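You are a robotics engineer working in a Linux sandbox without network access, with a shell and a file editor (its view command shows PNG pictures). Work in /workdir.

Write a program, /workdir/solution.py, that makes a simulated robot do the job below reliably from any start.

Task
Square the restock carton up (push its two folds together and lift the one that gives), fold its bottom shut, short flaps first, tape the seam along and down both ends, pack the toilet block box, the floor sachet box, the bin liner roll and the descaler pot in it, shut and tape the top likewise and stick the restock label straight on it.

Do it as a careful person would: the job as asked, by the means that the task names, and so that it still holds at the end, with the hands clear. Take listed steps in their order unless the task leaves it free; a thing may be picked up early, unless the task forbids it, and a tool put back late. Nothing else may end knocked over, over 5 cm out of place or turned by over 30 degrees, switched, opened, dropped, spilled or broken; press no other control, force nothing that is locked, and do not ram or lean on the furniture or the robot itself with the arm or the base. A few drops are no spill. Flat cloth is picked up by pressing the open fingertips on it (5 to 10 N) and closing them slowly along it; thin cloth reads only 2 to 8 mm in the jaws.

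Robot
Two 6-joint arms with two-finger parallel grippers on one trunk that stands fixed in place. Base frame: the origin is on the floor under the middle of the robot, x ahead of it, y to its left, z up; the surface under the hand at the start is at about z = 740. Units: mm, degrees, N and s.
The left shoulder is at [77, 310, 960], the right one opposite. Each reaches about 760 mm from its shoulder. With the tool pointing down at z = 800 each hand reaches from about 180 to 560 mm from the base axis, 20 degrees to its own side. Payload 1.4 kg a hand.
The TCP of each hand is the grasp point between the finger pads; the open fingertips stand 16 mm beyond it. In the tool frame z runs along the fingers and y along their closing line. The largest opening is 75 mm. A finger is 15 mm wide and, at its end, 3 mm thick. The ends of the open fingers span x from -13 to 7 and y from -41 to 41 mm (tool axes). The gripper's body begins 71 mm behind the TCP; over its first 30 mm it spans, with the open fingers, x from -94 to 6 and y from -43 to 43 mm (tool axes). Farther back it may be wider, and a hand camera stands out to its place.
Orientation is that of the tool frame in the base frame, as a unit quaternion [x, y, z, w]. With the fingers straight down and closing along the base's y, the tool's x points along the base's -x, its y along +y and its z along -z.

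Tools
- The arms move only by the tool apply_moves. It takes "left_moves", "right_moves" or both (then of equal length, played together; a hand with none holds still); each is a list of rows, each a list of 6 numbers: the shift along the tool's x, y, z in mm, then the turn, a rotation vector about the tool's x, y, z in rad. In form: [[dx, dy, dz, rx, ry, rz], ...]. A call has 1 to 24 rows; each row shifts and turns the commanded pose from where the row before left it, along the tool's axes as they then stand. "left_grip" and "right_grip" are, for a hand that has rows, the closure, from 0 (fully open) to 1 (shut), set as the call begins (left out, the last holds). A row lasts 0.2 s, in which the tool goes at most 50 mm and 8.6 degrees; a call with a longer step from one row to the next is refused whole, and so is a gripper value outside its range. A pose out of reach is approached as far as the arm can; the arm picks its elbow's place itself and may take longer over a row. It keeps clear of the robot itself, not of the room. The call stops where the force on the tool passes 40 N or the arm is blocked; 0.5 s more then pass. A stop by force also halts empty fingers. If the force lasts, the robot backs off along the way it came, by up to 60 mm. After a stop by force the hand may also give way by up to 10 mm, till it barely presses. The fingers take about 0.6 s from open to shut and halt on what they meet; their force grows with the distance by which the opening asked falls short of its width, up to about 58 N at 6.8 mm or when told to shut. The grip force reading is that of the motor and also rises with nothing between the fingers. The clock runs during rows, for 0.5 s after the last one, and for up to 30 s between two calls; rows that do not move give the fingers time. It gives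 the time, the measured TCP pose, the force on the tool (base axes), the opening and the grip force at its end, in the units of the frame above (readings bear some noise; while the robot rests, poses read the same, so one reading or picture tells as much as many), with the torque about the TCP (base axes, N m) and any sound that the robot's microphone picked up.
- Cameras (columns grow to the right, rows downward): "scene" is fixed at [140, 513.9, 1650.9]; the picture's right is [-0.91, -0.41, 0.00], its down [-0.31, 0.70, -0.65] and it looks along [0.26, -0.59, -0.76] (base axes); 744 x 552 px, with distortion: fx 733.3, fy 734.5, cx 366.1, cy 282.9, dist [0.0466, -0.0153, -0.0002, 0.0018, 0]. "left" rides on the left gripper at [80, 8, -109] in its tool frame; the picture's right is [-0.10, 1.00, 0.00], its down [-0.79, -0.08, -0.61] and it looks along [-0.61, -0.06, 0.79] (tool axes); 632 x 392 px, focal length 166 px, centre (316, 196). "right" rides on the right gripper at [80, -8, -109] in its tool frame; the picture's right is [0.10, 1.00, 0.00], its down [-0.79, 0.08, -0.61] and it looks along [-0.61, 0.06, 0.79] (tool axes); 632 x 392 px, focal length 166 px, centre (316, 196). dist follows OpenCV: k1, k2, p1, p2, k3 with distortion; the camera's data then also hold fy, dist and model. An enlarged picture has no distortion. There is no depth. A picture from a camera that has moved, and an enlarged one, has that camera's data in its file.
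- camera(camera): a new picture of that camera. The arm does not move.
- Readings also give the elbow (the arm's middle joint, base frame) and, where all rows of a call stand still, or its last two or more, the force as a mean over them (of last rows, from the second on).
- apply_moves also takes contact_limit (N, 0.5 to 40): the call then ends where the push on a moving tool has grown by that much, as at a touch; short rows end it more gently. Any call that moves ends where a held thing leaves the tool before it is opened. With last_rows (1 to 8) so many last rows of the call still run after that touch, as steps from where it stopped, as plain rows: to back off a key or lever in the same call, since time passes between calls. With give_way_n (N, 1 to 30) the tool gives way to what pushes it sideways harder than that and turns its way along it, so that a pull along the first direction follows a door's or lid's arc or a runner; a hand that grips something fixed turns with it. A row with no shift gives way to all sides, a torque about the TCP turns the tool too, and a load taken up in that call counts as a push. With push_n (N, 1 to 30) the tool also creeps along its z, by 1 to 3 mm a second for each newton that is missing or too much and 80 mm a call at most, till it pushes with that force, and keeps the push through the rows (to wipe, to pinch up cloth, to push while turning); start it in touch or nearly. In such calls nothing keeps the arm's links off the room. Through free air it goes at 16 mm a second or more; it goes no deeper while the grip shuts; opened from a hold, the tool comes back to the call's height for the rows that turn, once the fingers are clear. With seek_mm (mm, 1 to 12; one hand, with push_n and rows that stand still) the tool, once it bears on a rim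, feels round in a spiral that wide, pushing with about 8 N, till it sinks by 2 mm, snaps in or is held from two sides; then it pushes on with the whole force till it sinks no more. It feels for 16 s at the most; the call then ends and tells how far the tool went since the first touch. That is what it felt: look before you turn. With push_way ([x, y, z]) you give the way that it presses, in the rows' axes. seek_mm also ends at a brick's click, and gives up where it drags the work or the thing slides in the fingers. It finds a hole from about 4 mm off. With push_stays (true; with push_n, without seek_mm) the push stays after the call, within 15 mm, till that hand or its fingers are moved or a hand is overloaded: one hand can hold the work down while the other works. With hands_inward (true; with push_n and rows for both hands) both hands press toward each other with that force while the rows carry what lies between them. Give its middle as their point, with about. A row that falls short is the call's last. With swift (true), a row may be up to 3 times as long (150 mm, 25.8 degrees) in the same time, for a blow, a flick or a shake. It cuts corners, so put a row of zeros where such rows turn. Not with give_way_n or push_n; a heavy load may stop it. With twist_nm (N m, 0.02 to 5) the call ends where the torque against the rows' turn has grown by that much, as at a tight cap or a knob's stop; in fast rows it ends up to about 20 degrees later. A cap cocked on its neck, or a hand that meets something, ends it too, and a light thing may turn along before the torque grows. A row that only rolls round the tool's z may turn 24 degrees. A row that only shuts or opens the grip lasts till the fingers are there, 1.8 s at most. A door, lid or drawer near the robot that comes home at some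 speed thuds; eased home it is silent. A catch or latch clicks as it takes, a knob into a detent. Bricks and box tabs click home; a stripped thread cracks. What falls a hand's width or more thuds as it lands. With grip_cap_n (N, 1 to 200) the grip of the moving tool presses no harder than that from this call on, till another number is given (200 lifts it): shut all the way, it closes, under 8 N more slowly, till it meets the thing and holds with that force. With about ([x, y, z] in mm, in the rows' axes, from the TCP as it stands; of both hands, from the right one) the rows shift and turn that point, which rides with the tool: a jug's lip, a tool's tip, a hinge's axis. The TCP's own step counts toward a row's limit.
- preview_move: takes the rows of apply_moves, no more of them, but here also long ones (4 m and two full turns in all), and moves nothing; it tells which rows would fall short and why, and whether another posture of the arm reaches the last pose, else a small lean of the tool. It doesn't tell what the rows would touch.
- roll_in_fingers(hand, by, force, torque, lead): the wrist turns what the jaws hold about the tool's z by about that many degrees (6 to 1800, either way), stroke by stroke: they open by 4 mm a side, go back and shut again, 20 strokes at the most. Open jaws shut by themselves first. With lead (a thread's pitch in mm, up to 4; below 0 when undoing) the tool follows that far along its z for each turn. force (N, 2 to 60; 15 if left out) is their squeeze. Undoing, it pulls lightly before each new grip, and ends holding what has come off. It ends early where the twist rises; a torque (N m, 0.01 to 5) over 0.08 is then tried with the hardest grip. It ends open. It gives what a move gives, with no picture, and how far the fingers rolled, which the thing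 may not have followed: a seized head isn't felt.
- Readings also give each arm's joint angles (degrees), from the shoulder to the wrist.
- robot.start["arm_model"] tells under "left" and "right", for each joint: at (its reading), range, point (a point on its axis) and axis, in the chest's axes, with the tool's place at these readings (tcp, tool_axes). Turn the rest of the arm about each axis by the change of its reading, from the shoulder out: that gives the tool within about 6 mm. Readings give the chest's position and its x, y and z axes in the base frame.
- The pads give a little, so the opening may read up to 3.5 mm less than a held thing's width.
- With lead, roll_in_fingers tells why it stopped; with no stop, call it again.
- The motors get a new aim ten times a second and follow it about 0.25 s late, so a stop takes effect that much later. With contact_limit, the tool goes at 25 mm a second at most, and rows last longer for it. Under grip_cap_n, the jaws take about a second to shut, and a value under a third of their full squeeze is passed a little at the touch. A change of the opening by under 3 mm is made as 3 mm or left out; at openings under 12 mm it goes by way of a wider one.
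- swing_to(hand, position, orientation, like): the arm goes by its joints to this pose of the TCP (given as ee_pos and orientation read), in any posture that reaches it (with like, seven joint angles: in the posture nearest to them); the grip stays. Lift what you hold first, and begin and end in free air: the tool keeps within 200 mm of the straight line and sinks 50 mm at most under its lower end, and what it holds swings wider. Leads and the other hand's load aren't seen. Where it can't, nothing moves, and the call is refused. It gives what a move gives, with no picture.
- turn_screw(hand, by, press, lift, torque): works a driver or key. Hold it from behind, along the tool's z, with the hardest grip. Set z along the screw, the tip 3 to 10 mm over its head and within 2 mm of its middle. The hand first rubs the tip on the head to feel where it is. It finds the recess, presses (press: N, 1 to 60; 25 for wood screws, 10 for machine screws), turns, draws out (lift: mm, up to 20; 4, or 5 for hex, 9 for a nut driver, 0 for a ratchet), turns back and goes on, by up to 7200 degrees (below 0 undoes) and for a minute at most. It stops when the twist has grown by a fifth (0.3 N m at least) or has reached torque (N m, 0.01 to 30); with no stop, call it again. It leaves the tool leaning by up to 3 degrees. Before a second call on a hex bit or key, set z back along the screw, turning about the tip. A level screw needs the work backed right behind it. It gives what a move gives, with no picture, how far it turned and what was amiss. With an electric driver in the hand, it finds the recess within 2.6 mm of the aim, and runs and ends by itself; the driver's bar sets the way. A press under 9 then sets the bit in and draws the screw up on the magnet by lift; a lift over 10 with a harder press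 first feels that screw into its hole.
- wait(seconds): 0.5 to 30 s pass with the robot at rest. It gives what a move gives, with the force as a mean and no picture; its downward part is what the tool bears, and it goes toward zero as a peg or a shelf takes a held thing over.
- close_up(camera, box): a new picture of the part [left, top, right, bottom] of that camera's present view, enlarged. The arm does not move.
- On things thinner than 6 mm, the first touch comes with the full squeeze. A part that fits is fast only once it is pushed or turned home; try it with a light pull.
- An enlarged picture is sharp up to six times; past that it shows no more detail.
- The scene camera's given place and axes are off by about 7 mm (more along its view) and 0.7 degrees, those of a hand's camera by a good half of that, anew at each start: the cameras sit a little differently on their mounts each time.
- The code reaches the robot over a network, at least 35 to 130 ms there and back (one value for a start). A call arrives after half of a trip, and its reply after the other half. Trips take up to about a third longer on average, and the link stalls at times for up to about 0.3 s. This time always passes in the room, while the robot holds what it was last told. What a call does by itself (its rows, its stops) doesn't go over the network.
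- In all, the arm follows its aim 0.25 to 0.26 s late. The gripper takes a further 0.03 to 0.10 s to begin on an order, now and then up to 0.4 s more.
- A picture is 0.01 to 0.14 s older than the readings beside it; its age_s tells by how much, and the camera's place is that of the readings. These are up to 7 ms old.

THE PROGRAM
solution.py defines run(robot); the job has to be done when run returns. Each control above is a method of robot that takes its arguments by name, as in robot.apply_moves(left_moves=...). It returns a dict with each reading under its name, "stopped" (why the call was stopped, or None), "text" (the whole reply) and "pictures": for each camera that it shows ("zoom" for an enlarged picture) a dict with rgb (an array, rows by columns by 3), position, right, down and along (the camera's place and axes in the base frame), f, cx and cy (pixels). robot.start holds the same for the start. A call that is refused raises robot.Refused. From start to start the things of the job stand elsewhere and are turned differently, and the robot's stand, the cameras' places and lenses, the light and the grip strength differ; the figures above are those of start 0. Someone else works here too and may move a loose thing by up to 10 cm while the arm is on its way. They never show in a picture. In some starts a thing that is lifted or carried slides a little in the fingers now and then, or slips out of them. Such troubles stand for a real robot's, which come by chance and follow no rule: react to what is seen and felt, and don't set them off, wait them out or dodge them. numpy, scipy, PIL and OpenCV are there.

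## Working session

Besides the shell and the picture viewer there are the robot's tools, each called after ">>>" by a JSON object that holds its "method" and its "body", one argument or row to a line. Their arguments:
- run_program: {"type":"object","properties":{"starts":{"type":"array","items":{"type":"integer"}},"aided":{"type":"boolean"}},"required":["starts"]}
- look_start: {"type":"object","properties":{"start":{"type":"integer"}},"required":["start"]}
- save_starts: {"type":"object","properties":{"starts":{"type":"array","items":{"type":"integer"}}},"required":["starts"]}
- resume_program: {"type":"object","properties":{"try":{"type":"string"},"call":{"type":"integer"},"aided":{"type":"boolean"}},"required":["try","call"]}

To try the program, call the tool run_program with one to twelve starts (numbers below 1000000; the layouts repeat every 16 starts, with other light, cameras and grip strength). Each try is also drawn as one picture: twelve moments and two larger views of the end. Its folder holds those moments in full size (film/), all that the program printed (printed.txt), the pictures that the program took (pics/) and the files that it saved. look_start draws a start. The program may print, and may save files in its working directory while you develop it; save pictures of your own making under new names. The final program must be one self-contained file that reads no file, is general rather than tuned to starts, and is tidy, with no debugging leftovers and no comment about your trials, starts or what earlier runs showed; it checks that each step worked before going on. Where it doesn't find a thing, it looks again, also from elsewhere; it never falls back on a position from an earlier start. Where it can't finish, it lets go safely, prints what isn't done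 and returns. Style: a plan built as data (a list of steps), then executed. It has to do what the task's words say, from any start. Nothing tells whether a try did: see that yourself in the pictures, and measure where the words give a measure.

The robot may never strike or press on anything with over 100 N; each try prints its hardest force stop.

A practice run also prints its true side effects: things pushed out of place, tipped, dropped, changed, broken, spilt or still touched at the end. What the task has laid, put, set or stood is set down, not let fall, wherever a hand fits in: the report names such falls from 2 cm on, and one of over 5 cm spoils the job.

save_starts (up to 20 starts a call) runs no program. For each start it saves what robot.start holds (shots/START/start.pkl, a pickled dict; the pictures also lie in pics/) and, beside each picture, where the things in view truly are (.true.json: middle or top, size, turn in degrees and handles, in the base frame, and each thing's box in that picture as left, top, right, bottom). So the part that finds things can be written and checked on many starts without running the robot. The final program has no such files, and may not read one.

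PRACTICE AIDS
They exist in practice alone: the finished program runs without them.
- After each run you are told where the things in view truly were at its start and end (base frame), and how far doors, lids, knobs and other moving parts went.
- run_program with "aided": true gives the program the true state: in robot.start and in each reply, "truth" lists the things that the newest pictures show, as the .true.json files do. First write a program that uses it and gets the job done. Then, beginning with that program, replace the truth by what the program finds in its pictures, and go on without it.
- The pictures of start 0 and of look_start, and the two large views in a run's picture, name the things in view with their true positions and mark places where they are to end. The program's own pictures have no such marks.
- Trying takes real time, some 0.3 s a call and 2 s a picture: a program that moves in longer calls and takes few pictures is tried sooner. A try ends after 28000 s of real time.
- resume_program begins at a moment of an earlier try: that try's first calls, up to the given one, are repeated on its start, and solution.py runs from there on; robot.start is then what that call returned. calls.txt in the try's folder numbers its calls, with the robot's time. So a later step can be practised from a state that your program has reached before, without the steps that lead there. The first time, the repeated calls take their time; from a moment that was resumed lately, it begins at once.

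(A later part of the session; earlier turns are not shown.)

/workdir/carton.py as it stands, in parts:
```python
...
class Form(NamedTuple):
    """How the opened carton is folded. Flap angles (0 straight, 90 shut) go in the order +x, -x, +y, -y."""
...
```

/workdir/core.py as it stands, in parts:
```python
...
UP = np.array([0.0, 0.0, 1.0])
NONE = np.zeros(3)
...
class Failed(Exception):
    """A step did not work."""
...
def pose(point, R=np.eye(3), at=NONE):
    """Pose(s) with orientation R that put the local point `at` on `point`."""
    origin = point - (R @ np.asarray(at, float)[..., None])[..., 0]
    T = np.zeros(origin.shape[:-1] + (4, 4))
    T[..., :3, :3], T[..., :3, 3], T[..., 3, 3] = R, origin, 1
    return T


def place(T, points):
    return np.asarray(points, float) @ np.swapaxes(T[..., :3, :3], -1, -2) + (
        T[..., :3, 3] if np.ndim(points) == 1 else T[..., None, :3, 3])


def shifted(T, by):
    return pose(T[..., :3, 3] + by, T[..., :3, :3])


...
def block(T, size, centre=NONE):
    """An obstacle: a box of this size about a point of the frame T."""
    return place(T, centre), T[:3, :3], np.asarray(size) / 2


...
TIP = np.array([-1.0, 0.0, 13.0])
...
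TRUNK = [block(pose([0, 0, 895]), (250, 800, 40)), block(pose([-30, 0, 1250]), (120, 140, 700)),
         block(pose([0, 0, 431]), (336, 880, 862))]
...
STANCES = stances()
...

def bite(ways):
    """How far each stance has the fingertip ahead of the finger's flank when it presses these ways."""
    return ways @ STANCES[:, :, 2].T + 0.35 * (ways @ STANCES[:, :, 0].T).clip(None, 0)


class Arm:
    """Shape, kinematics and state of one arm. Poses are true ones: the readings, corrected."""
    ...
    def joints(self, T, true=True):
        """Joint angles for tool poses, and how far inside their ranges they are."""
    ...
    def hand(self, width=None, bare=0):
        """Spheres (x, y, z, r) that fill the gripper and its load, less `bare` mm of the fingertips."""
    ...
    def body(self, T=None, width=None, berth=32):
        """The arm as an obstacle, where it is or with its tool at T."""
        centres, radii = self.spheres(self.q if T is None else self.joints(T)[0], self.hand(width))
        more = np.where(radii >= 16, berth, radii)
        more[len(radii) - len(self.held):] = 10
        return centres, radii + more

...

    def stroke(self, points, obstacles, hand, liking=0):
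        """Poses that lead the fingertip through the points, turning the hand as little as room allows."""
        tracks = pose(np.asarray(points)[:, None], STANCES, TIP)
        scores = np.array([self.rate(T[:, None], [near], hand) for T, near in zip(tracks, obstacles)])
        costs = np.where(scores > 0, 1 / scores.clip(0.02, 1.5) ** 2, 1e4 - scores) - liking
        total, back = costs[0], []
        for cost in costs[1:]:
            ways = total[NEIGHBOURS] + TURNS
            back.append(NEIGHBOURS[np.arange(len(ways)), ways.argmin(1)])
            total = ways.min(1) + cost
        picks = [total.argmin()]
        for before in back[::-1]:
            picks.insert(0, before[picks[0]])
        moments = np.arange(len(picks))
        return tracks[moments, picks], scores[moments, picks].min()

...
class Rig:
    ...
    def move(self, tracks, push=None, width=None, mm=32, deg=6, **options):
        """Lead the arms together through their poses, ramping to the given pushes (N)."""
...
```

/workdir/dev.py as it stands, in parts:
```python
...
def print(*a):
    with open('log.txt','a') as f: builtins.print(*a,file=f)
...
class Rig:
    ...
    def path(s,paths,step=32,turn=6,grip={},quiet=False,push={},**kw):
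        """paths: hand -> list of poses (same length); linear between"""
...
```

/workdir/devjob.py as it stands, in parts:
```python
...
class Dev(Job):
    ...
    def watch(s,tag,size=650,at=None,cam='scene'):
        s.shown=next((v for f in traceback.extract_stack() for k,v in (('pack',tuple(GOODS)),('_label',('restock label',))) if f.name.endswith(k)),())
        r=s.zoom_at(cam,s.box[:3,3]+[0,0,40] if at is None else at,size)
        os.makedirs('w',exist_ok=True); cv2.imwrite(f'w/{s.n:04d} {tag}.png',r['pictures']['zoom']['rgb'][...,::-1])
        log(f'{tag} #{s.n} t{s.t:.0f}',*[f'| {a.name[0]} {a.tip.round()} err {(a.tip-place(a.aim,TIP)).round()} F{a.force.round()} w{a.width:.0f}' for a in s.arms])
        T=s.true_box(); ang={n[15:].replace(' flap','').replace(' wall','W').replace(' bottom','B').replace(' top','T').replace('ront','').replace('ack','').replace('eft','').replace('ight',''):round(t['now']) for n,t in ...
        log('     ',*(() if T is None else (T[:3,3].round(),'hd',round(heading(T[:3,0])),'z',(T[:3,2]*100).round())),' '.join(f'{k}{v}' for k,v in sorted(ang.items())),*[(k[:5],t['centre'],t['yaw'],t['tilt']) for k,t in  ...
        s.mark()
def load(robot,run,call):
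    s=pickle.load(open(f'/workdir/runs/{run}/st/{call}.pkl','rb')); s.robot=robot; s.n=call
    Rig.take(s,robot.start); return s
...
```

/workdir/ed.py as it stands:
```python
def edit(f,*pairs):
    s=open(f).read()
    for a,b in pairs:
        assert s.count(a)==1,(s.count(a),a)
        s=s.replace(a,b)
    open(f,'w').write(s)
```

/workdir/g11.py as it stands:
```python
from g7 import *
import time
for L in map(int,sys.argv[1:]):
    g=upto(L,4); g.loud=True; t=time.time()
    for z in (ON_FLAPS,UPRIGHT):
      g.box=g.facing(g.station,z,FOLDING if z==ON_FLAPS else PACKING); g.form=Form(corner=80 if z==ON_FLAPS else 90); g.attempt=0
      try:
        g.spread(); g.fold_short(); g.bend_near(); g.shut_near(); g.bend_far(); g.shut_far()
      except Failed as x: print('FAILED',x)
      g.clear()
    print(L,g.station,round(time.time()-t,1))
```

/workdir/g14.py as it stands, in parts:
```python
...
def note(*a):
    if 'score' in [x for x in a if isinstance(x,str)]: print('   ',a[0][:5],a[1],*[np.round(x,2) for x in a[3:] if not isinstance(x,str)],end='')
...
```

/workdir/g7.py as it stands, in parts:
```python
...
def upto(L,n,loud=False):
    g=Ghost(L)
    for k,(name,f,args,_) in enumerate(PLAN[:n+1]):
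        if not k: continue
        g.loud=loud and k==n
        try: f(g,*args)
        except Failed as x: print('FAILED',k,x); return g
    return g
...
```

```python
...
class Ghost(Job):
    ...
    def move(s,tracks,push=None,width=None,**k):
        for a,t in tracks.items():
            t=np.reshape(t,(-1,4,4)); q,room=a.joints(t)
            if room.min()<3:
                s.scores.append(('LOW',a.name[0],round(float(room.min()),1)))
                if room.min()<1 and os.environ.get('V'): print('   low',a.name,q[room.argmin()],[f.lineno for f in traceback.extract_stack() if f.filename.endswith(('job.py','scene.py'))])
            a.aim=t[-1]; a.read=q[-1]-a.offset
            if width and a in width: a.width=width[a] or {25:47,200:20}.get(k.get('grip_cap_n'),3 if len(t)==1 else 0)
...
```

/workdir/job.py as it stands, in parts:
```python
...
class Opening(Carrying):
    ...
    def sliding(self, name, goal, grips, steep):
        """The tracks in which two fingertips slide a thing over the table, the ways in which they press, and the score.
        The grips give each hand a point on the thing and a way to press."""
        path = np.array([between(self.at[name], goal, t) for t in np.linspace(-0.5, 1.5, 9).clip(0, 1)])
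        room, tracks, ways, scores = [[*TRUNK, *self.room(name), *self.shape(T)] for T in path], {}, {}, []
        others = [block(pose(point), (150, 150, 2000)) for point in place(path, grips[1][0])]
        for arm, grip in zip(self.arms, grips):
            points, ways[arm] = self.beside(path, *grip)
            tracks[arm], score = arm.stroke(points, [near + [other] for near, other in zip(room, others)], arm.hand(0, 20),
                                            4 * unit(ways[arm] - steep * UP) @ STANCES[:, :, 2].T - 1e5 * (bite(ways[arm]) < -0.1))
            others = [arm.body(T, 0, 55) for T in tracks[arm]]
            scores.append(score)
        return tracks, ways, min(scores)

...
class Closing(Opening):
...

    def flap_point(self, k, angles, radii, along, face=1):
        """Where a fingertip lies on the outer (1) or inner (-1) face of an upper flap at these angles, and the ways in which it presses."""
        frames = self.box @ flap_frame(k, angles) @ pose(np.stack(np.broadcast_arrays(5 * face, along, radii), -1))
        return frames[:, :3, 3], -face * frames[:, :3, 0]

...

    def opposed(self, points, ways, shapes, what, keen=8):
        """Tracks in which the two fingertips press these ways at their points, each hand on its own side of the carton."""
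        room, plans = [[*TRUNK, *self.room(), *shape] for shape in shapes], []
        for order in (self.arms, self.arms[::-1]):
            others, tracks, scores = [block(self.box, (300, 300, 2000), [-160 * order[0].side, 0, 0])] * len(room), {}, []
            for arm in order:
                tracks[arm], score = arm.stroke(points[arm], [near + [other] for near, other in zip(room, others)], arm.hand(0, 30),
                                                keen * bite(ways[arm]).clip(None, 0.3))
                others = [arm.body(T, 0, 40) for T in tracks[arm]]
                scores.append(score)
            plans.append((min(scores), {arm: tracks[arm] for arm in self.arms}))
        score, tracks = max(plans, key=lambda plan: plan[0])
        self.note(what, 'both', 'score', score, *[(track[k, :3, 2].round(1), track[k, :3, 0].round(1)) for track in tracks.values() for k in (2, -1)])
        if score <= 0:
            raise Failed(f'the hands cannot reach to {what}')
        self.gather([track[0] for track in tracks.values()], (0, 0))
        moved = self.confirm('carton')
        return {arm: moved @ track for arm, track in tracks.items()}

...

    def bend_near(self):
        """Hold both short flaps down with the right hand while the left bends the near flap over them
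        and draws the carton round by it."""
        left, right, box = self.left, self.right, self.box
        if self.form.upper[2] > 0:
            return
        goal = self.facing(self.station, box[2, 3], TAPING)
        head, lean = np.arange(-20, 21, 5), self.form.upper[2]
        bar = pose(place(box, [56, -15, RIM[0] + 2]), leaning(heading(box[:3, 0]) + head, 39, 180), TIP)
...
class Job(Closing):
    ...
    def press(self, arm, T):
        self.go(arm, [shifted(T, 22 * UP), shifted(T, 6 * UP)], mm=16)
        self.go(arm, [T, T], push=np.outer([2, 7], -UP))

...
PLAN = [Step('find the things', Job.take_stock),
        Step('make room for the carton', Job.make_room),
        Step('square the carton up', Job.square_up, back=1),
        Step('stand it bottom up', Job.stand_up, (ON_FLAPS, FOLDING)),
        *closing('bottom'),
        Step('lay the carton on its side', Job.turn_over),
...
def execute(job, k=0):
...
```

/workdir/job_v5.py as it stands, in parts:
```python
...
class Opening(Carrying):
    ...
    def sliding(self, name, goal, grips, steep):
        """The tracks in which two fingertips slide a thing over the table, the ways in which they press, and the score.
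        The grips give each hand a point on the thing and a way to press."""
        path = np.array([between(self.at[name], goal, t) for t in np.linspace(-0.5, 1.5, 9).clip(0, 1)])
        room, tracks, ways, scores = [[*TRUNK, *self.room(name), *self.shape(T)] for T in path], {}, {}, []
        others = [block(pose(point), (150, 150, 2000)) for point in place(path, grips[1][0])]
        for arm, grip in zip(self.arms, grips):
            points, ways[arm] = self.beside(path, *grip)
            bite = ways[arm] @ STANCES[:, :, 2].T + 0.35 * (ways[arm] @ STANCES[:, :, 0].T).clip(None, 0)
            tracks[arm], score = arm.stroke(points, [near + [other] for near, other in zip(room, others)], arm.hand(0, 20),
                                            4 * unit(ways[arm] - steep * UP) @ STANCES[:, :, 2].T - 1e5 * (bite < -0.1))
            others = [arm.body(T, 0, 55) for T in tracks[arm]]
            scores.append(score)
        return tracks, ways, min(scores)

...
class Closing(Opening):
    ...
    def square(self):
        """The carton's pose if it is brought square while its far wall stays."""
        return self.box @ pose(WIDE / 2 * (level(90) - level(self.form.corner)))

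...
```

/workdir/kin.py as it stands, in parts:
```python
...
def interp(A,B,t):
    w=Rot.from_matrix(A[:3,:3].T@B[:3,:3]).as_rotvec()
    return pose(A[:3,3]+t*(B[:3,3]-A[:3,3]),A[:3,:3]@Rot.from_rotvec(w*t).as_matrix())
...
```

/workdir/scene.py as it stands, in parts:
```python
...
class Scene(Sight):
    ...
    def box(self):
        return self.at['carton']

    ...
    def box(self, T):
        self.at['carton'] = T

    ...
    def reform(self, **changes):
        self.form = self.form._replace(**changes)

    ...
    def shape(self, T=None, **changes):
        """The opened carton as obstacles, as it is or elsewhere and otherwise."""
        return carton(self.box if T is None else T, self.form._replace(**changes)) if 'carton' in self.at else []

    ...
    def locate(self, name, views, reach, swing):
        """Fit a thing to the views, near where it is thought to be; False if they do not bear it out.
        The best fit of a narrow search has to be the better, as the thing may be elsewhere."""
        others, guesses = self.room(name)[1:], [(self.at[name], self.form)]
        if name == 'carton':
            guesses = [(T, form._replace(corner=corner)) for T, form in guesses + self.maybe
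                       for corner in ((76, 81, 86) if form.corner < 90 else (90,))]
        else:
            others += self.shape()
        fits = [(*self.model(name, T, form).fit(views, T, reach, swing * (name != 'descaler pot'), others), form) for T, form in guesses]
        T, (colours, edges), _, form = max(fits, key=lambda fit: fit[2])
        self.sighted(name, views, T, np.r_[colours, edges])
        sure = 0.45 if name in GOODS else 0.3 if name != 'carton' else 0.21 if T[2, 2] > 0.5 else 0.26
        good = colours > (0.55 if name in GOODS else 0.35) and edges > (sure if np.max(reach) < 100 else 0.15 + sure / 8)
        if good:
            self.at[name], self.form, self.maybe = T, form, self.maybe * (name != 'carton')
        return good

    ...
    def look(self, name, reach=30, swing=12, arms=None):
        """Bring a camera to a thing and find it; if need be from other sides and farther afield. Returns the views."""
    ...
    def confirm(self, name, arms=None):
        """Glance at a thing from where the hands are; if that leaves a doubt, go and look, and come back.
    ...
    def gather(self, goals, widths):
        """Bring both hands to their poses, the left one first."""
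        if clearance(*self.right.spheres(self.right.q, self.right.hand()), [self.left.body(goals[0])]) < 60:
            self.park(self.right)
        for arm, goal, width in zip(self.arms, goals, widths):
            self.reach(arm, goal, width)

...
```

```bash
cd /workdir
python3 - <<'E'
s=open('job.py').read()
a=s.index("    def opposed(self"); b=s.index("    def bend_near(self):")
new='''    def astride(self, flaps, angles, along, face, shapes, gape):
        """Bring each hand, with open jaws, over its flap. Returns the tracks in which the pad of one finger, which does
        not slip as its back would, leads that flap through these angles; and the ways in which the pads press."""
        room, plans = [[*TRUNK, *self.room(), *shape] for shape in shapes], []
        radii = np.r_[115, np.interp(angles[1:], [0, 90], [68, 65])]
        faces = {arm: self.flap_point(k, angles, radii, along, 2 * face) for arm, k in zip(self.arms, flaps)}
        for order in (self.arms, self.arms[::-1]):
            others, tracks, scores = [block(self.box, (300, 300, 2000), [-160 * order[0].side, 0, 0])] * len(room), {}, []
            for arm in order:
                points, ways = faces[arm]
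                facing = STANCES[:, :, 1] @ ways[0]
                liking = 6 * (ways @ STANCES[:, :, 2].T).clip(None, 0.2) + 3 * np.abs(facing) - 1e5 * (np.abs(facing) < 0.6)
                tracks[arm], score = arm.stroke(points, [near + [other] for near, other in zip(room, others)], arm.hand(gape, 30),
                                                liking, TIP - np.outer(np.sign(facing), [0, gape / 2, 0]))
                others = [arm.body(T, gape, 40) for T in tracks[arm]]
                scores.append(score)
            plans.append((min(scores), tracks))
        score, tracks = max(plans, key=lambda plan: plan[0])
        self.note('astride', 'both', 'score', score, *[(faces[arm][1][k] @ tracks[arm][k, :3, :3] * 10).round() for arm in self.arms for k in (2, -1)])
        if score <= 0:
            raise Failed('the hands cannot reach the flaps')
        self.gather([tracks[arm][0] for arm in self.arms], (gape, gape))
        moved = self.confirm('carton')
        return {arm: moved @ tracks[arm] for arm in self.arms}, {arm: ways for arm, (_, ways) in faces.items()}

    def spread(self):
        """If the short flaps have caught on the long ones, bend these outward, both at once."""
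        lean, angles = self.form.upper, np.array([14, 14, 2, -12, -23, -34, -45])
        if lean[0] > 30 or lean[2] < 0 or not self.attempt:
            return
        shapes = [self.shape(upper=(*lean[:2], a, a)) for a in angles.clip(None, 0)]
        tracks, ways = self.astride((2, 3), angles, 5 - 0.7 * (90 - self.form.corner), -1, shapes, 44)
        self.move(tracks, {arm: way * np.interp(-angles, [0, 15], [0, 6])[:, None] for arm, way in ways.items()}, mm=8)
        self.watch('spread')
        self.move({arm: [track[2], shifted(track[2], 45 * UP)] for arm, track in tracks.items()}, dict.fromkeys(self.arms, np.zeros((2, 3))), mm=12)
        self.reform(upper=(*lean[:2], -12, -12))
        self.watch('free')

    def fold_short(self):
        """Bend both short flaps in at once, so far that they spring back to lie nearly flat. The pads
        press a little toward the sharper corners, which brings a skewed carton square."""
        left, right = self.arms
        if self.form.upper[2] > 0:
            return
        angles = np.r_[-8, -8, np.linspace(0, 124, 10)]
        shapes = [self.shape(upper=(*[max(a, 0) + 8] * 2, 0, 0), corner=90) for a in angles]
        tracks, ways = self.astride((0, 1), angles, np.interp(self.form.corner, [60, 85, 90], [24, 10, 0]), 1, shapes, 36)
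        forces = np.interp(angles, [0, 15, 60, 100], [0, 3.5, 7, 5])[:, None]
        for part in (slice(5), slice(5, None)):
            self.move({arm: track[part] for arm, track in tracks.items()}, {arm: (way * forces)[part] for arm, way in ways.items()}, mm=8)
            self.watch('short in')
            lags = [(place(arm.aim, TIP) - arm.tip) @ way[part][-1] for arm, way in ways.items()]
            self.note('lag', np.array(lags))
            if max(lags) > 40 or sum(lags) > (60 if part.start else 24):
                raise Failed('a short flap is caught')
        self.move({arm: shifted(arm.aim, 75 * UP + 10 * arm.side * self.box[:3, 0]) for arm in self.arms}, dict.fromkeys(self.arms, NONE), mm=15)
        self.reform(upper=(65, 65, *self.form.upper[2:]), corner=90)
        self.watch('free')
        self.look('carton')

'''
s=s[:a]+new+s[b:]
open('job.py','w').write(s)
from ed import edit
edit('job.py',('''    def flap_point(self, k, angles, radii, along, face=1):
        """Where a fingertip lies on the outer (1) or inner (-1) face of an upper flap at these angles, and the ways in which it presses."""''','''    def flap_point(self, k, angles, radii, along, out=5):
        """Points just outside (or inside) an upper flap at these angles, and the ways in which a finger presses there."""'''),
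("np.broadcast_arrays(5 * face, along, radii)","np.broadcast_arrays(out, along, radii)"),("-face * frames[:, :3, 0]","-np.sign(out) * frames[:, :3, 0]"),
("""            tracks[arm], score = arm.stroke(points, [near + [other] for near, other in zip(room, others)], arm.hand(0, 20),
""","""            bite = ways[arm] @ STANCES[:, :, 2].T + 0.35 * (ways[arm] @ STANCES[:, :, 0].T).clip(None, 0)
            tracks[arm], score = arm.stroke(points, [near + [other] for near, other in zip(room, others)], arm.hand(0, 20),
"""),("(bite(ways[arm]) < -0.1))","(bite < -0.1))"))
edit('core.py',("""

def bite(ways):
    \"\"\"How far each stance has the fingertip ahead of the finger's flank when it presses these ways.\"\"\"
    return ways @ STANCES[:, :, 2].T + 0.35 * (ways @ STANCES[:, :, 0].T).clip(None, 0)
""",""),("def stroke(self, points, obstacles, hand, liking=0):","def stroke(self, points, obstacles, hand, liking=0, tip=TIP):"),("pose(np.asarray(points)[:, None], STANCES, TIP)","pose(np.asarray(points)[:, None], STANCES, tip)"))
edit('scene.py',("""for corner in ((76, 81, 86) if form.corner < 90 else (90,))]""","""for corner in ((90,) if form.corner == 90 else np.arange(86, form.corner - 7 - np.max(reach) / 4, -6).clip(50)[-5:])]"""))
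E
sed -i 's/g.attempt=0/g.attempt=1/' g11.py; python3 g11.py 0 1 | grep  -e both -e FAIL | cut -c1-330 | sed 's/array//g'; grep -n "^class Arm" -B6 core.py
```

```text
   astride both score 0.792443593343099 [-5. -9.  2.] [ 2. -7.  7.] [ 4. -8.  4.] [ 8. -4.  5.]
   astride both score 0.15848700205485025 [ 1. -9.  4.] [5. 8. 4.] [-0. 10.  3.] [ 7. -5.  4.]
   astride both score 0.746863842010498 [ -2. -10.   3.] [ 6. -6.  5.] [ 2. -9.  4.] [ 8. -3.  5.]
   astride both score 0.15990249315897623 [-4.  7.  5.] [ 5. -8.  4.] [-1.  9.  4.] [ 6. -6.  5.]
   astride both score 0.6235078175862631 [ -2. -10.   2.] [ 6. -6.  6.] [ 4. -8.  4.] [ 8. -4.  5.]
   astride both score 0.1701192855834961 [ 1. -9.  4.] [4. 8. 4.] [-1.  9.  3.] [ 8. -5.  4.]
   astride both score 0.5193977355957031 [-5. -9.  2.] [ 2. -7.  7.] [ 4. -8.  4.] [ 8. -3.  5.]
   astride both score 0.14963952700297037 [-4.  7.  6.] [ 5. -8.  4.] [-1.  9.  5.] [ 6. -6.  5.]
149-
150-STANCES = stances()
151-TURNS, NEIGHBOURS = spatial.cKDTree(STANCES.reshape(-1, 9)).query(STANCES.reshape(-1, 9), 20)
152-TURNS = 8 * TURNS ** 2
153-
154-
155:class Arm:
```

```bash
cd /workdir; cat > g13.py <<'E'
from g7 import *
g=upto(0,4); g.form=Form(corner=80)
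orig=Arm.stroke
def st(s,points,obs,hand,*a):
    tr,sc=orig(s,points,obs,hand,*a); q,room=s.joints(tr)
    print(s.name,round(sc,2),'room',room.round(),'\n  shape',np.array([s.gap(a,hand,o[:-1]) for a,o in zip(q,obs)]).round(),'\n  other',np.array([s.gap(a,hand,o[-1:]) for a,o in zip(q,obs)]).round(),'\n  ',tr[[1,5,-1],:3,2].round(1).tolist())
    return tr,sc
Arm.stroke=st
g.fold_short()
E
python3 g13.py
```

```text
left 0.68 room [35. 46. 45. 42. 39. 37. 37. 38. 37. 40. 43. 13.] 
  shape [63. 16. 19. 21. 24. 28. 26. 19. 20. 13. 12. 11.] 
  other [114. 107.  98.  82.  67.  53.  43.  35.  34.  24.  27.   8.] 
   [[0.5, -0.4, -0.8], [0.5, -0.4, -0.8], [0.0, -0.4, -0.9]]
right -0.44 room [27. 38. 39. 40. 43. 45. 49. 52. 44. 48. 48. 48.] 
  shape [62. 17. 21. 23. 26. 29. 29. 24.  8.  8.  7. -5.] 
  other [136. 152. 139. 107.  77.  51.  30.  15.  19.  13.  19.   4.] 
   [[0.5, 0.4, -0.8], [0.5, 0.4, -0.8], [0.3, 0.7, -0.7]]
right 0.61 room [27. 39. 39. 41. 43. 46. 58. 48. 49. 49. 53. 56.] 
  shape [58. 13. 18. 19. 22. 25. 17. 20. 15. 14. 11.  7.] 
  other [108. 101.  92.  76.  60.  47.  46.  42.  38.  38.  13.  20.] 
   [[0.5, 0.4, -0.8], [0.5, 0.4, -0.8], [0.3, 0.5, -0.8]]
left 0.16 room [36. 46. 46. 43. 41. 39. 39. 40. 41. 44. 65. 47.] 
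  shape [64. 20. 23. 25. 28. 32. 31. 25. 19.  7.  5.  2.] 
  other [170. 157. 138. 106.  76.  49.  42.  33.  26.  25.  13.   5.] 
   [[0.5, -0.4, -0.8], [0.5, -0.4, -0.8], [0.3, -0.5, -0.8]]
```

```bash
cd /workdir; python3 - <<'E'
from ed import edit
edit('job.py',("np.r_[-8, -8, np.linspace(0, 124, 10)]","np.r_[-8, -8, np.linspace(0, 120, 10)]"),("[0, 90], [68, 65])]","[45, 120], [68, 60])]"),
("""        if score <= 0:
            raise Failed('the hands cannot reach the flaps')""","""        if score < -0.4:
            raise Failed('the hands cannot reach the flaps')"""))
E
python3 g11.py 0 1 | grep  -e both -e FAIL | cut -c1-330 | sed 's/array//g'
cat > solution.py <<'E'
import os,sys; os.environ['OMP_NUM_THREADS']=os.environ['OPENBLAS_NUM_THREADS']='1'; sys.path.insert(0,'/workdir')
from devjob import *
cv2.setNumThreads(1)
@guard
def run(robot):
    j=load(robot,'064_start14',77); j.most=0; del PLAN[11:]; j.attempt=1; j.spread(); execute(j,6)
E
```

```text
   astride both score 0.792443593343099 [-5. -9.  2.] [ 2. -7.  7.] [ 4. -8.  4.] [ 8. -4.  5.]
   astride both score 0.4096239407857259 [ 1. -9.  4.] [5. 8. 4.] [-0. 10.  3.] [ 7. -5.  5.]
   astride both score 0.746863842010498 [ -2. -10.   3.] [ 6. -6.  5.] [ 2. -9.  4.] [ 8. -3.  5.]
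   astride both score 0.5042710304260254 [-1. -9.  4.] [6. 6. 5.] [1. 9. 4.] [ 6. -7.  4.]
   astride both score 0.6235078175862631 [ -2. -10.   2.] [ 6. -6.  6.] [ 4. -8.  4.] [ 8. -4.  5.]
   astride both score 0.42032639185587567 [ 1. -9.  4.] [4. 8. 4.] [-1.  9.  3.] [ 7. -5.  5.]
   astride both score 0.5193977355957031 [-5. -9.  2.] [ 2. -7.  7.] [ 4. -8.  4.] [ 8. -3.  5.]
   astride both score 0.3428339958190918 [ 1. -9.  4.] [3. 9. 4.] [-1.  9.  5.] [ 6. -6.  6.]
```

>>> {"method": "resume_program", "body": {
  "try": "064_start14",
  "call": 77,
  "aided": true
}}

```text
start 14: the program ran to its end; ended at 319 s after 73 calls; force stops 0; side effects: restock carton back bottom is still touched; restock carton front bottom is still touched; picture: runs/069_start14/film.png
truly, at the start (base frame, mm): restock carton middle [373.0, -67.0, 742.0], turned -66.0 degrees; toilet block box middle [300.0, 134.0, 760.0], turned -165.0 degrees; restock carton inside top [332.0, -85.0, 828.0], turned -66.0 degrees; floor sachet box middle [419.0, 158.0, 758.0], turned -141.0 degrees; bin liner roll middle [518.0, 317.0, 758.0], turned 11.0 degrees; descaler pot middle [269.0, 247.0, 760.0], turned -105.0 degrees; restock label middle [583.0, 125.0, 815.0], turned -106.0 degrees; restock carton left bottom flap middle [277.0, -71.0, 749.0], turned to 0.0 degrees (shut 90.0, open 0.0); restock carton front bottom flap middle [287.0, -105.0, 742.0], turned to 0.0 degrees (shut 90.0, open 0.0); restock carton left wall middle [359.0, -35.0, 749.0], turned to 2.0 degrees (shut 90.0, open 0.0); restock carton left top flap middle [441.0, 2.0, 749.0], turned to 0.0 degrees (shut 90.0, open 0.0); restock carton front top flap middle [459.0, -29.0, 742.0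], turned to 0.0 degrees (shut 90.0, open 0.0); restock carton back bottom flap middle [356.0, -260.0, 752.0], turned to 0.0 degrees (shut 90.0, open 0.0); restock carton back wall middle [442.0, -222.0, 752.0], turned to 178.0 degrees (shut 90.0, open 0.0); restock carton right bottom flap middle [374.0, -291.0, 745.0], turned to -0.0 degrees (shut 90.0, open 0.0); restock carton right wall middle [456.0, -254.0, 745.0], turned to 2.0 degrees (shut 90.0, open 0.0)
truly, at the end (base frame, mm): restock carton middle [382.0, -183.0, 876.0], turned -43.0 degrees; toilet block box middle [258.0, -322.0, 760.0], turned 99.0 degrees; restock carton inside top [440.0, -119.0, 921.0], turned -43.0 degrees; floor sachet box middle [493.0, 203.0, 758.0], turned 60.0 degrees; bin liner roll middle [518.0, 317.0, 758.0], turned 11.0 degrees; descaler pot middle [269.0, 247.0, 760.0], turned -105.0 degrees; restock label middle [583.0, 125.0, 815.0], turned -106.0 degrees; restock carton left bottom flap middle [384.0, -69.0, 923.0], turned to 90.0 degrees (shut 90.0, open 0.0); restock carton left wall middle [353.0, -39.0, 876.0], turned to 87.8 degrees (shut 90.0, open 0.0); restock carton back bottom flap middle [475.0, -92.0, 927.0], turned to 89.5 degrees (shut 90.0, open 0.0); restock carton front bottom flap middle [411.0, -151.0, 927.0], turned to 90.3 degrees (shut 90.0, open 0.0); restock carton back wall middle [504.0, -60.0, 876.0], turned to 92.2 degrees (shut 90.0, open 0.0); restock carton left top flap middle [353.0, -39.0, 786.0], turned to -0.0 degrees (shut 90.0, open 0.0); restock carton right bottom flap middle [502.0, -174.0, 923.0], turned to 90.0 degrees (shut 90.0, open 0.0); restock carton back top flap middle [504.0, -60.0, 783.0], turned to 0.4 degrees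 (shut 90.0, open 0.0); restock carton front top flap middle [382.0, -183.0, 783.0], turned to 0.8 degrees (shut 90.0, open 0.0)
truly, parts that move: restock carton left bottom flap turns from 90 (shut) to 0 (open) degrees: 0 at the start, 0 to 133.1 on the way, 90 at the end; restock carton front bottom flap turns from 90 (shut) to 0 (open) degrees: 0 at the start, -32.3 to 90.3 on the way, 90.3 at the end; restock carton left wall turns from 90 (shut) to 0 (open) degrees: 2 at the start, 2 to 94.4 on the way, 87.8 at the end; restock carton left top flap turns from 90 (shut) to 0 (open) degrees: 0 at the start, 0 to 0 on the way, -0 at the end; restock carton front top flap turns from 90 (shut) to 0 (open) degrees: 0 at the start, -0.7 to 1.6 on the way, 0.8 at the end; restock carton back bottom flap turns from 90 (shut) to 0 (open) degrees: 0 at the start, -37.4 to 89.5 on the way, 89.5 at the end; restock carton back wall turns from 90 (shut) to 0 (open) degrees: 178 at the start, 85.6 to 178 on the way, 92.2 at the end; restock carton right bottom flap turns from 90 (shut) to 0 (open) degrees: -0 at the start, -0 to 134.3 on the way, 90 at the end
```

```bash
cd /workdir; cat runs/069_start14/log.txt | cut -c1-200| sed 's/array//g' | grep -v -e "^t #"
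```

```text
   astride both score 0.61 [-3. -9.  3.] [ 2. -7.  7.] [ 4. -8.  4.] [ 8. -4.  5.]
  see 7 carton 1 [ 437. -132.  876.] 101 [23. 44.] ERR [ 6. -0. -1.] 7.5
  see 8 carton 1 [ 430. -128.  876.] 100 [69. 27.] ERR [0. 2. 0.] 4.7
spread #87 t193 | l [ 294. -141.  983.] err [16.  1.  7.] F[ 8. -1.  8.] w45 | r [ 576. -113.  987.] err [-5. -2.  2.] F[-6. -3.  6.] w44
      [ 435. -131.  876.] hd 94 z [   0.    0. -100.] bB-37 bT1 bW95 fB-32 fT1 lB0 lW85 rB0 rW85
free #89 t195 | l [ 330. -129. 1038.] err [ 2.  1. -2.] F[-7.  5. -4.] w44 | r [ 528. -120. 1051.] err [ 0. -1. -1.] F[-0.  0. -2.] w44
      [ 433. -131.  877.] hd 94 z [  -0.   -0. -100.] bB-16 bT0 bW95 fB-13 fT2 lB0 lW85 rB0 rW85
##### 6 fold the short bottom flaps in t 195.4 call 89 cpu 5 real 57
   astride both score 0.48 [ 2. -9.  3.] [-1.  8.  6.] [-0. 10.  3.] [ 7. -5.  5.]
  see 9 carton 2 [ 435. -133.  876.] 97 [61. 37.] ERR [ 2. -2. -0.] 1.2
short in #96 t217 | l [408. -54. 990.] err [ 1.  8. -1.] F[-6. 11. -1.] w37 | r [ 462. -210.  988.] err [ 2. -5. -0.] F[ 5. -5.  5.] w36
      [ 437. -135.  876.] hd 97 z [   0.   -0. -100.] bB-16 bW86 fB-13 lB19 lT0 lW94 rB24 rT0 rW94
   lag [6.3 5. ]
short in #98 t221 | l [415. -78. 898.] err [ 1.  6. -4.] F[ 1. -4.  5.] w36 | r [ 447. -193.  890.] err [-3. -8. -6.] F[-0.  1.  5.] w36
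      [ 436. -135.  876.] hd 98 z [   0.    0. -100.] bB-16 bW88 fB-13 lB133 lT0 lW92 rB134 rT0 rW92
   lag [-6.2 -9.2]
free #100 t223 | l [414. -74. 975.] err [ 0. -0. -1.] F[ 7. -6.  3.] w36 | r [ 452. -197.  970.] err [ 1. -1. -1.] F[-2. -0. -4.] w36
      [ 431. -127.  876.] hd 94 z [  -0.   -0. -100.] bB-16 bW92 fB-13 lB71 lT0 lW88 rB70 rT0 rW88
  see 10 carton 2 [ 430. -131.  876.] 95 [64. 32.] ERR [-1. -4. -0.] 0.3
##### 7 bend the near bottom flap over them t 224.9 call 103 cpu 11 real 116
   hold the short flaps right score 1.21 room 18.0 z [-0.1  0.6 -0.8]
   hold a long flap left score 0.68 room 11.0 z [ 0.1 -0.9 -0.3]
barred #112 t246 | l [326. -51. 980.] err [ 1.  1. -6.] F[0. 1. 7.] w3 | r [440. -76. 923.] err [-0. -2. -2.] F[ 0. -1.  5.] w0
      [ 430. -127.  876.] hd 94 z [   0.    0. -100.] bB-16 bT0 bW92 fB-12 lB96 lT0 lW88 rB99 rW88
bent #116 t256 | l [393. -46. 951.] err [ 1.  1. -0.] F[-3.  2.  6.] w3 | r [ 441.  -88. 1018.] err [ 0. -1. -2.] F[ 0.  1. -1.] w0
      [ 434. -126.  876.] hd 94 z [  -1.    0. -100.] bB-16 bW91 fB65 fT0 lB89 lT0 lW89 rB88 rW89
turned #120 t264 | l [354. -93. 957.] err [ 1.  2. -3.] F[ 0. -1.  8.] w3 | r [ 441.  -88. 1019.] err [ 1. -1. -1.] F[ 0.  1. -1.] w0
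      [ 442. -120.  876.] hd 136 z [  -1.   -0. -100.] bB-16 bW92 fB57 fT1 lB89 lT0 lW88 rB87 rW88
  see 11 carton 2 [ 445. -125.  876.] 137 [73. 44.] ERR [ 3. -4. -0.] 0.8
##### 8 shut the near bottom flap t 265.9 call 123 cpu 13 real 208
   off goal [ 0.1 -7.1  0.   0.   0.   0.6]
   fold a long flap right score 1.86 z [ 0.4  0.  -0.9] [ 0.4  0.  -0.9]
near shut #129 t280 | l [325. -42. 972.] err [1. 0. 0.] F[ 3. -3. -1.] w30 | r [ 480. -188.  932.] err [-1.  0.  0.] F[ 1.  0. 14.] w0
      [ 444. -119.  876.] hd 136 z [  -0.   -0. -100.] bB-16 bW92 fB90 fT0 lB90 lW88 rB90 rT0 rW88
   bears right [-68.7  21.8   3.4]
  see 12 carton 2 [ 444. -120.  876.] 136 [70. 38.] ERR [-1. -1. -0.] 0.3
##### 9 bend the far bottom flap t 282.6 call 132 cpu 14 real 247
   hold a long flap left score 0.28 room 39.0 z [ 0.6 -0.7 -0.5]
bent #138 t298 | l [402. -35. 947.] err [ 1.  3. -0.] F[ 1. -1.  7.] w3 | r [ 480. -188.  932.] err [-2.  0.  0.] F[ 1.  1. 13.] w0
      [ 444. -120.  876.] hd 137 z [   0.    0. -100.] bB70 bW92 fB90 lB90 lT0 lW88 rB90 rT0 rW88
##### 10 shut the far bottom flap t 302.8 call 141 cpu 14 real 298
   hold the flaps left score 1.2 room 27.0 z [ 0.4 -0.3 -0.9]
held #147 t316 | l [384. -57. 935.] err [3. 6. 5.] F[-1.  2. 17.] w44 | r [ 482. -190.  971.] err [ 1. -2. -1.] F[-8. -2. -4.] w0
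      [ 443. -121.  876.] hd 136 z [   0.    0. -100.] bB89 bT1 bW92 fB90 lB90 lT0 lW88 rB90 rW88
   bears left [87.1 -4.9  5.5]
  see 13 carton 2 [ 441. -123.  876.] 137 [79. 41.] ERR [-1. -2. -0.] 0.5
PRINT The job is done.
```

```bash
cd /workdir; cat runs/064_start1/log.txt | cut -c1-220 | head -90
```

```text
##### 0 find the things t 0.0 call 0 cpu 1 real 0
##### 1 make room for the carton t 0.0 call 0 cpu 1 real 0
   flat goal [ 31.6 -46.1   0.    0.    0.  -14.9]
   spots [ 100  100 -200  100]
   nudge both score 1.87 [ 0.  0. -1.] [ 0.  0. -1.]
   carry toilet block box score 0.97 left [395. 175.] 60
  see 1 toilet block box 1 [416. 135. 760.] -17 [78. 66.] ERR [-1. -4.  0.] -0.3
gripped #6 t13 | l [415. 135. 753.] err [-2.  1. -2.] F[ 1. -0.  1.] w52 | r [ 304. -452.  988.] err [ 0. -0.  0.] F[ 3. -2.  2.] w75
      [ 531. -129.  725.] hd 131 z [82. 56. 12.] bB0 bW178 fB0 fT0 lB0 lT0 lW2
lowered #11 t21 | l [394. 178. 753.] err [-1.  2. -2.] F[ 3. -0. -1.] w52 | r [ 304. -452.  988.] err [-0. -0.  0.] F[2. 0. 1.] w75
      [ 531. -129.  725.] hd 131 z [82. 56. 12.] bB0 bW178 fB0 fT0 lB0 lT0 lW2
   carry floor sachet box score 0.73 left [395. 355.] 40
  see 2 floor sachet box 1 [554. 181. 758.] 84 [72. 62.] ERR [ 0. -2.  0.] 0.0
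gripped #19 t32 | l [555. 184. 753.] err [0. 1. 2.] F[-0. -0.  3.] w48 | r [ 304. -452.  988.] err [-0. -0.  0.] F[ 2. -1. -0.] w75
      [ 528. -135.  715.] hd 120 z [87. 50.  0.] bB0 bT0 fB0 fT0 lB0 lT0 lW2
lowered #24 t41 | l [396. 357. 754.] err [-1. -0.  3.] F[-3. -0.  5.] w48 | r [ 304. -452.  988.] err [-0. -1. -0.] F[2. 0. 1.] w75
      [ 531. -129.  725.] hd 131 z [82. 56. 12.] bB0 bW178 fB0 fT0 lB0 lT0 lW2
  see 3 flat carton 2 [492. -78. 742.] 120 [62. 41.] ERR [-2. -2.  0.] -0.5
pressed #34 t58 | l [360. -38. 756.] err [-0. -1.  6.] F[-2.  3.  9.] w0 | r [ 507. -298.  755.] err [1. 1. 5.] F[1. 0. 9.] w0
      [ 537. -156.  727.] hd 115 z [89. 45. -8.] bB0 bT0 bW178 fB0 lB0 lT0 lW2 rT0 rW2
drawn #36 t61 | l [404.  40. 755.] err [ 3. -7.  5.] F[ 3. -7.  7.] w0 | r [ 472. -249.  757.] err [-1. -5.  7.] F[ 4. -2.  6.] w0
      [ 539. -125.  727.] hd 99 z [98. 20. -8.] bB0 bT0 bW178 fB0 lB0 lT0 lW2 rT0 rW2
  see 4 flat carton 2 [518. -39. 742.] 104 [84. 41.] ERR [-1. -3.  0.] 0.4
   station [ 470. -130.]
##### 2 square the carton up t 65.2 call 40 cpu 6 real 144
   square both score 1.33
  see 5 flat carton 2 [520. -38. 742.] 105 [66. 38.] ERR [ 1. -2.  0.] 0.5
   table [483.7  88.8 745.9] [ 594.8 -333.   745.1]
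   7.2 [-1.  -0.1 -3.9] miss 0
   7.2 [-2.9 -0.6 -3.2] miss -2.96
   7.2 [ 1.2 -1.6  3. ] miss -5.33
   7.2 [-2.  -0.7 -3.1] miss -3.08
   7.2 [-0.1 -2.2  2. ] miss -5.42
   7.2 [-0.7 -2.  -1.1] miss -3.92
   7.2 [-2.8 -1.5 -1.5] miss -4.72
   7.2 [-1.5 -2.7  1.8] miss -5.84
  >> 60 111.3 ['stopped in row 4 (right hand): the arm was blocked; the commanded pose is now the measured one']
PRINT Could not square the carton up: the robot stopped: stopped in row 4 (right hand): the arm was blocked; the commanded pose is now the measured one.
!!!!! TROUBLE Failed('the robot stopped: stopped in row 4 (right hand): the arm was blocked; the commanded pose is now the measured one') [742, 218, 190, 35, 394]
trouble #61 t111 | l [482.  86. 748.] err [0. 0. 0.] F[-1.  2. -0.] w0 | r [ 579. -291.  766.] err [0. 0. 0.] F[-0. -1.  1.] w40
      [ 528. -117.  721.] hd 87 z [ 85.  18. -50.] bB0 bT0 bW178 fB0 lB0 lT0 lW2 rB0 rW2
  see 6 flat carton 2 [513. -19. 742.] 103 [78. 42.] ERR [-7.  6.  0.] 0.1
##### 1 make room for the carton t 129.0 call 72 cpu 8 real 282
   station [ 470. -130.]
##### 2 square the carton up t 129.0 call 72 cpu 8 real 282
   square both score 0.96
  see 7 flat carton 2 [521. -29. 742.] 104 [65. 33.] ERR [ 1. -4.  0.] 0.6
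   table [490.   98.3 745.8] [ 591.1 -326.6  745.2]
   6.4 [-0.9 -0.2 -3.6] miss 0
   6.4 [-1.7 -1.1 -1.8] miss -2.69
   6.4 [-1.3 -1.6 -0.3] miss -4.03
lifted #90 t166 | l [490.  95. 746.] err [ 0. -3.  0.] F[-4.  8.  5.] w0 | r [ 573. -250.  855.] err [1. 8. 7.] F[ 5. -9.  1.] w41
      [ 540. -101.  784.] hd 108 z [95. 30.  6.] bB0 bT0 bW178 fT0 lB0 lT0 lW2 rB0 rW2
   398.53 384.42
pressed #95 t178 | l [308. 454. 992.] err [4. 2. 4.] F[ 3.  1. -0.] w0 | r [ 546. -121.  909.] err [ 6.  1. -5.] F[ 1. -3.  7.] w41
      [508.   1. 848.] hd 105 z [96. 27. -7.] bB0 bT0 bW178 fB0 fT3 lB0 lW2 rB0 rW2
over #97 t183 | l [308. 454. 992.] err [4. 2. 4.] F[3. 1. 1.] w0 | r [509.  10. 874.] err [-2. 12. 20.] F[ 4. -3.  8.] w41
      [463. 136. 827.] hd 107 z [94. 32. -7.] bB0 bT0 bW178 fB0 fT3 lB0 lW2 rB0 rW2
  >> 98 187.9 ['stopped in row 18 (right hand): the held thing left the tool; the commanded pose is now the measured one']
PRINT Could not square the carton up: the robot stopped: stopped in row 18 (right hand): the held thing left the tool; the commanded pose is now the measured one.
!!!!! TROUBLE Failed('the robot stopped: stopped in row 18 (right hand): the held thing left the tool; the commanded pose is now the measured one') [742, 241, 414, 35, 394]
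trouble #99 t188 | l [308. 453. 992.] err [0. 0. 0.] F[ 1.  0. -2.] w0 | r [ 532. -114.  908.] err [0. 0. 0.] F[ 4.  0. -0.] w40
      [476.  25. 837.] hd 112 z [93. 37.  1.] bB0 bT0 bW178 fB0 fT1 lB0 lW2 rB0 rW2
  see 8 carton 2 [498. -47. 827.] 111 [55. 17.] ERR [ 30. -84. 112.] 0.5
  see 9 carton 4 [505. -67. 827.] 110 [46. 18.] ERR [  38. -104.  112.] -0.1
  see 10 carton 4 [373.  82. 827.] 107 [52. 13.] ERR [-94.  46. 112.] -3.7
  see 11 carton 4 [506. -34. 827.] -161 [56. 13.] ERR [ 39. -70. 112.] 88.5
PRINT While letting go: the carton is not to be found.
!!!!! TROUBLE Failed('the carton is not to be found') [471, 86]
trouble #120 t220 | l [ 313.  458. 1005.] err [ 0. -0. -0.] F[ 0.  0. -0.] w20 | r [ 499.  -62. 1111.] err [-1. -1.  3.] F[3. 5. 2.] w60
      [473.  21. 747.] hd 110 z [94. 35. -0.] bB1 bT0 bW178 fB0 fT0 lB0 lT0 lW2 rB0 rT0 rW2
bove exception, another exception occurred:

Traceback (most recent call last):
  File "/workdir/devjob.py", line 103, in run
    try: f(robot)
         ~^^^^^^^
  File "solution.py", line 6, in run
    j=fresh(robot); j.most=2; del PLAN[8:]; execute(j,0)
                                            ~~~~~~~^^^^^
  File "/workdir/job.py", line 748, in execute
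    job.recover()
    ~~~~~~~~~~~^^
  File "/workdir/scene.py", line 475, in recover
    self.trouble(trouble)
    ~~~~~~~~~~~~^^^^^^^^^
  File "/workdir/devjob.py", line 23, in trouble
    if s.troubles>getattr(s,'most',6): raise SystemError('enough')
                                       ^^^^^^^^^^^^^^^^^^^^^^^^^^^
SystemError: enough
```

```bash
cd /workdir; awk '/##### 5/{exit} {print}' runs/064_start5/log.txt | cut -c1-220 | grep -v -e gripped -e lowered | head -90; grep -h -e ">>" -e TROUBLE runs/064_start12/log.txt | cut -c1-250
```

```text
##### 0 find the things t 0.0 call 0 cpu 1 real 0
##### 1 make room for the carton t 0.0 call 0 cpu 1 real 0
   flat goal [152.7  48.    0.    0.    0.   29.8]
   spots [ 100  100  -80 -100]
   nudge both score 1.61 [ 0.  0. -1.] [ 0.  0. -1.]
   carry toilet block box score 0.89 right [ -55. -545.] 160
  see 1 toilet block box 1 [484.  11. 760.] -18 [76. 69.] ERR [1. 2. 0.] 0.4
      [ 270. -206.  715.] hd 33 z [ 55. -84.  -0.] bB0 bT0 bW178 fB0 fT0 lB0 lT0 lW2
      bB0 bT0 bW178
   carry bin liner roll score 0.35 right [ 125. -770.] 0
  see 2 bin liner roll 1 [644. -15. 758.] 29 [65. 53.] ERR [2. 1. 0.] 0.3
      [ 310. -179.  809.] hd 33 z [ 54. -84.  -0.] fB0 fT0 lB0 lT0 lW2
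      bT0
   carry descaler pot score 0.39 right [ 305. -455.] 0
  see 3 descaler pot 1 [423.  95. 760.] -2 [80. 67.] ERR [2. 3. 0.] 58.4
      [ 276. -209.  725.] hd 44 z [ 60. -79.  12.] bB0 bW178 fB0 fT0 lB0 lT0 lW2
      [ 264. -203.  729.] hd 0 z [ 57. -77. -30.] bB0 bT0 bW178 fB0 fT0 lT0 lW2
  see 4 flat carton 2 [ 325. -166.  742.] 33 [72. 28.] ERR [-2.  3.  0.] -0.3
  see 5 flat carton 2 [ 328. -168.  742.] 34 [62. 31.] ERR [1. 1. 0.] 0.8
pressed #61 t129 | l [353. -31. 752.] err [0. 0. 2.] F[ 3. -3.  8.] w0 | r [ 314. -298.  756.] err [-1. -0.  6.] F[-2.  1. 14.] w0
      [ 270. -206.  715.] hd 33 z [ 55. -84.  -0.] bB0 bT0 bW178 fB0 fT0 lB0 lT0 lW2
drawn #64 t135 | l [384.  86. 751.] err [ 4. -3.  1.] F[ 4. -6.  4.] w0 | r [ 473. -165.  756.] err [-7. -4.  6.] F[-12.  -4.   8.] w0
      [ 391. -111.  715.] hd 60 z [ 87. -49.  -0.] bB0 bT0 bW178 fB0 fT0 lB0 lT0 lW2
  see 6 flat carton 2 [425. -50. 742.] 61 [72. 42.] ERR [1. 2. 0.] 0.1
   station [ 440. -130.]
##### 2 square the carton up t 140.0 call 68 cpu 13 real 308
   square both score 0.96
  see 7 flat carton 2 [425. -47. 742.] 60 [63. 41.] ERR [1. 5. 0.] -0.5
   table [488.4  68.4 745.4] [ 272.3 -313.5  745.6]
   7.2 [-3.3  1.9 -2.2] miss 0
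   7.2 [-2.4  1.3 -1.2] miss -1.64
   7.2 [-3.8  2.2  0.3] miss -2.56
lifted #86 t176 | l [479.  66. 746.] err [-9. -2.  0.] F[3. 6. 7.] w0 | r [ 316. -254.  850.] err [12.  1.  3.] F[-3. -7. -2.] w40
      [401. -99. 769.] hd 63 z [ 90. -45.  -0.] bB0 bT0 bW147 fB0 fT0 lB0 lT0 lW33
   406.74 390.13
pressed #92 t188 | l [306. 452. 991.] err [2. 0. 3.] F[ 4.  1. -0.] w0 | r [ 379. -125.  925.] err [ 7.  9. 12.] F[-2. -0. 15.] w40
      [431. -38. 830.] hd 62 z [ 89. -46.  -0.] bB0 bT0 bW88 fB0 fT0 lB0 lT0 lW92
over #94 t193 | l [305. 452. 991.] err [1. 1. 3.] F[3. 1. 1.] w0 | r [431. -32. 877.] err [-1. -4. 23.] F[-8. -7. 14.] w40
      [449.  -1. 786.] hd 62 z [ 88. -47.   0.] bB0 bT0 bW45 fB0 fT0 lW135 rB0 rT0 rW135
  see 8 carton 1 [401. -88. 827.] 61 [55. 42.] ERR [-1. -2. -4.] -0.2
##### 3 stand it bottom up t 201.7 call 98 cpu 15 real 456
   stand up right score 1.5 top 62 z [ 0.6 -0.3 -0.7]
  see 9 carton 1 [400. -88. 827.] 62 [58. 31.] ERR [-1. -1. -2.] 0.8
pinched #105 t219 | l [304. 452. 990.] err [-0.  1.  3.] F[1. 1. 0.] w0 | r [ 478. -136. 1027.] err [ 0. -1. -2.] F[-4. -4. -0.] w3
      [ 501. -141.  890.] hd 60 z [ 69. -38. -62.] bB-5 bT0 bW99 fB0 lB0 lW81 rB0 rT0 rW81
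tipped #108 t224 | l [304. 452. 990.] err [-0.  1.  2.] F[ 1.  0. -0.] w0 | r [ 397. -142. 1030.] err [2. 0. 1.] F[-3. -2. -3.] w3
      [ 364. -138.  898.] hd 96 z [ 43.   7. -90.] bB2 bT0 bW99 fB0 fT4 lB0 lT0 lW81 rB0
  see 10 carton 1 [ 441. -126.  876.] 100 [64. 43.] ERR [ 2. -0.  0.] 3.4
##### 4 lay the tape gun ready t 234.4 call 114 cpu 19 real 543
   carry tape gun score 0.32 right [ 300. -660.] 0
  see 11 tape gun 1 [ 216. -714.  769.] -47 [75. 46.] ERR [ 3. -4.  0.] 0.1
      
      
!!!!! TROUBLE Failed('the right flap has not gone down') [742, 404, 368]
  >> 157 287.6 ['stopped in row 11 (left hand): the held thing left the tool; the commanded pose is now the measured one']
!!!!! TROUBLE Failed('the robot stopped: stopped in row 11 (left hand): the held thing left the tool; the commanded pose is now the measured one') [742, 417, 139, 421, 414, 35, 394]
  >> 192 354.0 ['stopped in row 21 (left hand): the force on the tool passed its limit at 41 N (the readings are from after the stop); the commanded pose is now the measured one']
!!!!! TROUBLE Failed('the robot stopped: stopped in row 21 (left hand): the force on the tool passed its limit at 41 N (the readings are from after the stop); the commanded pose is now the measured one') [742, 419, 35, 394]
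```

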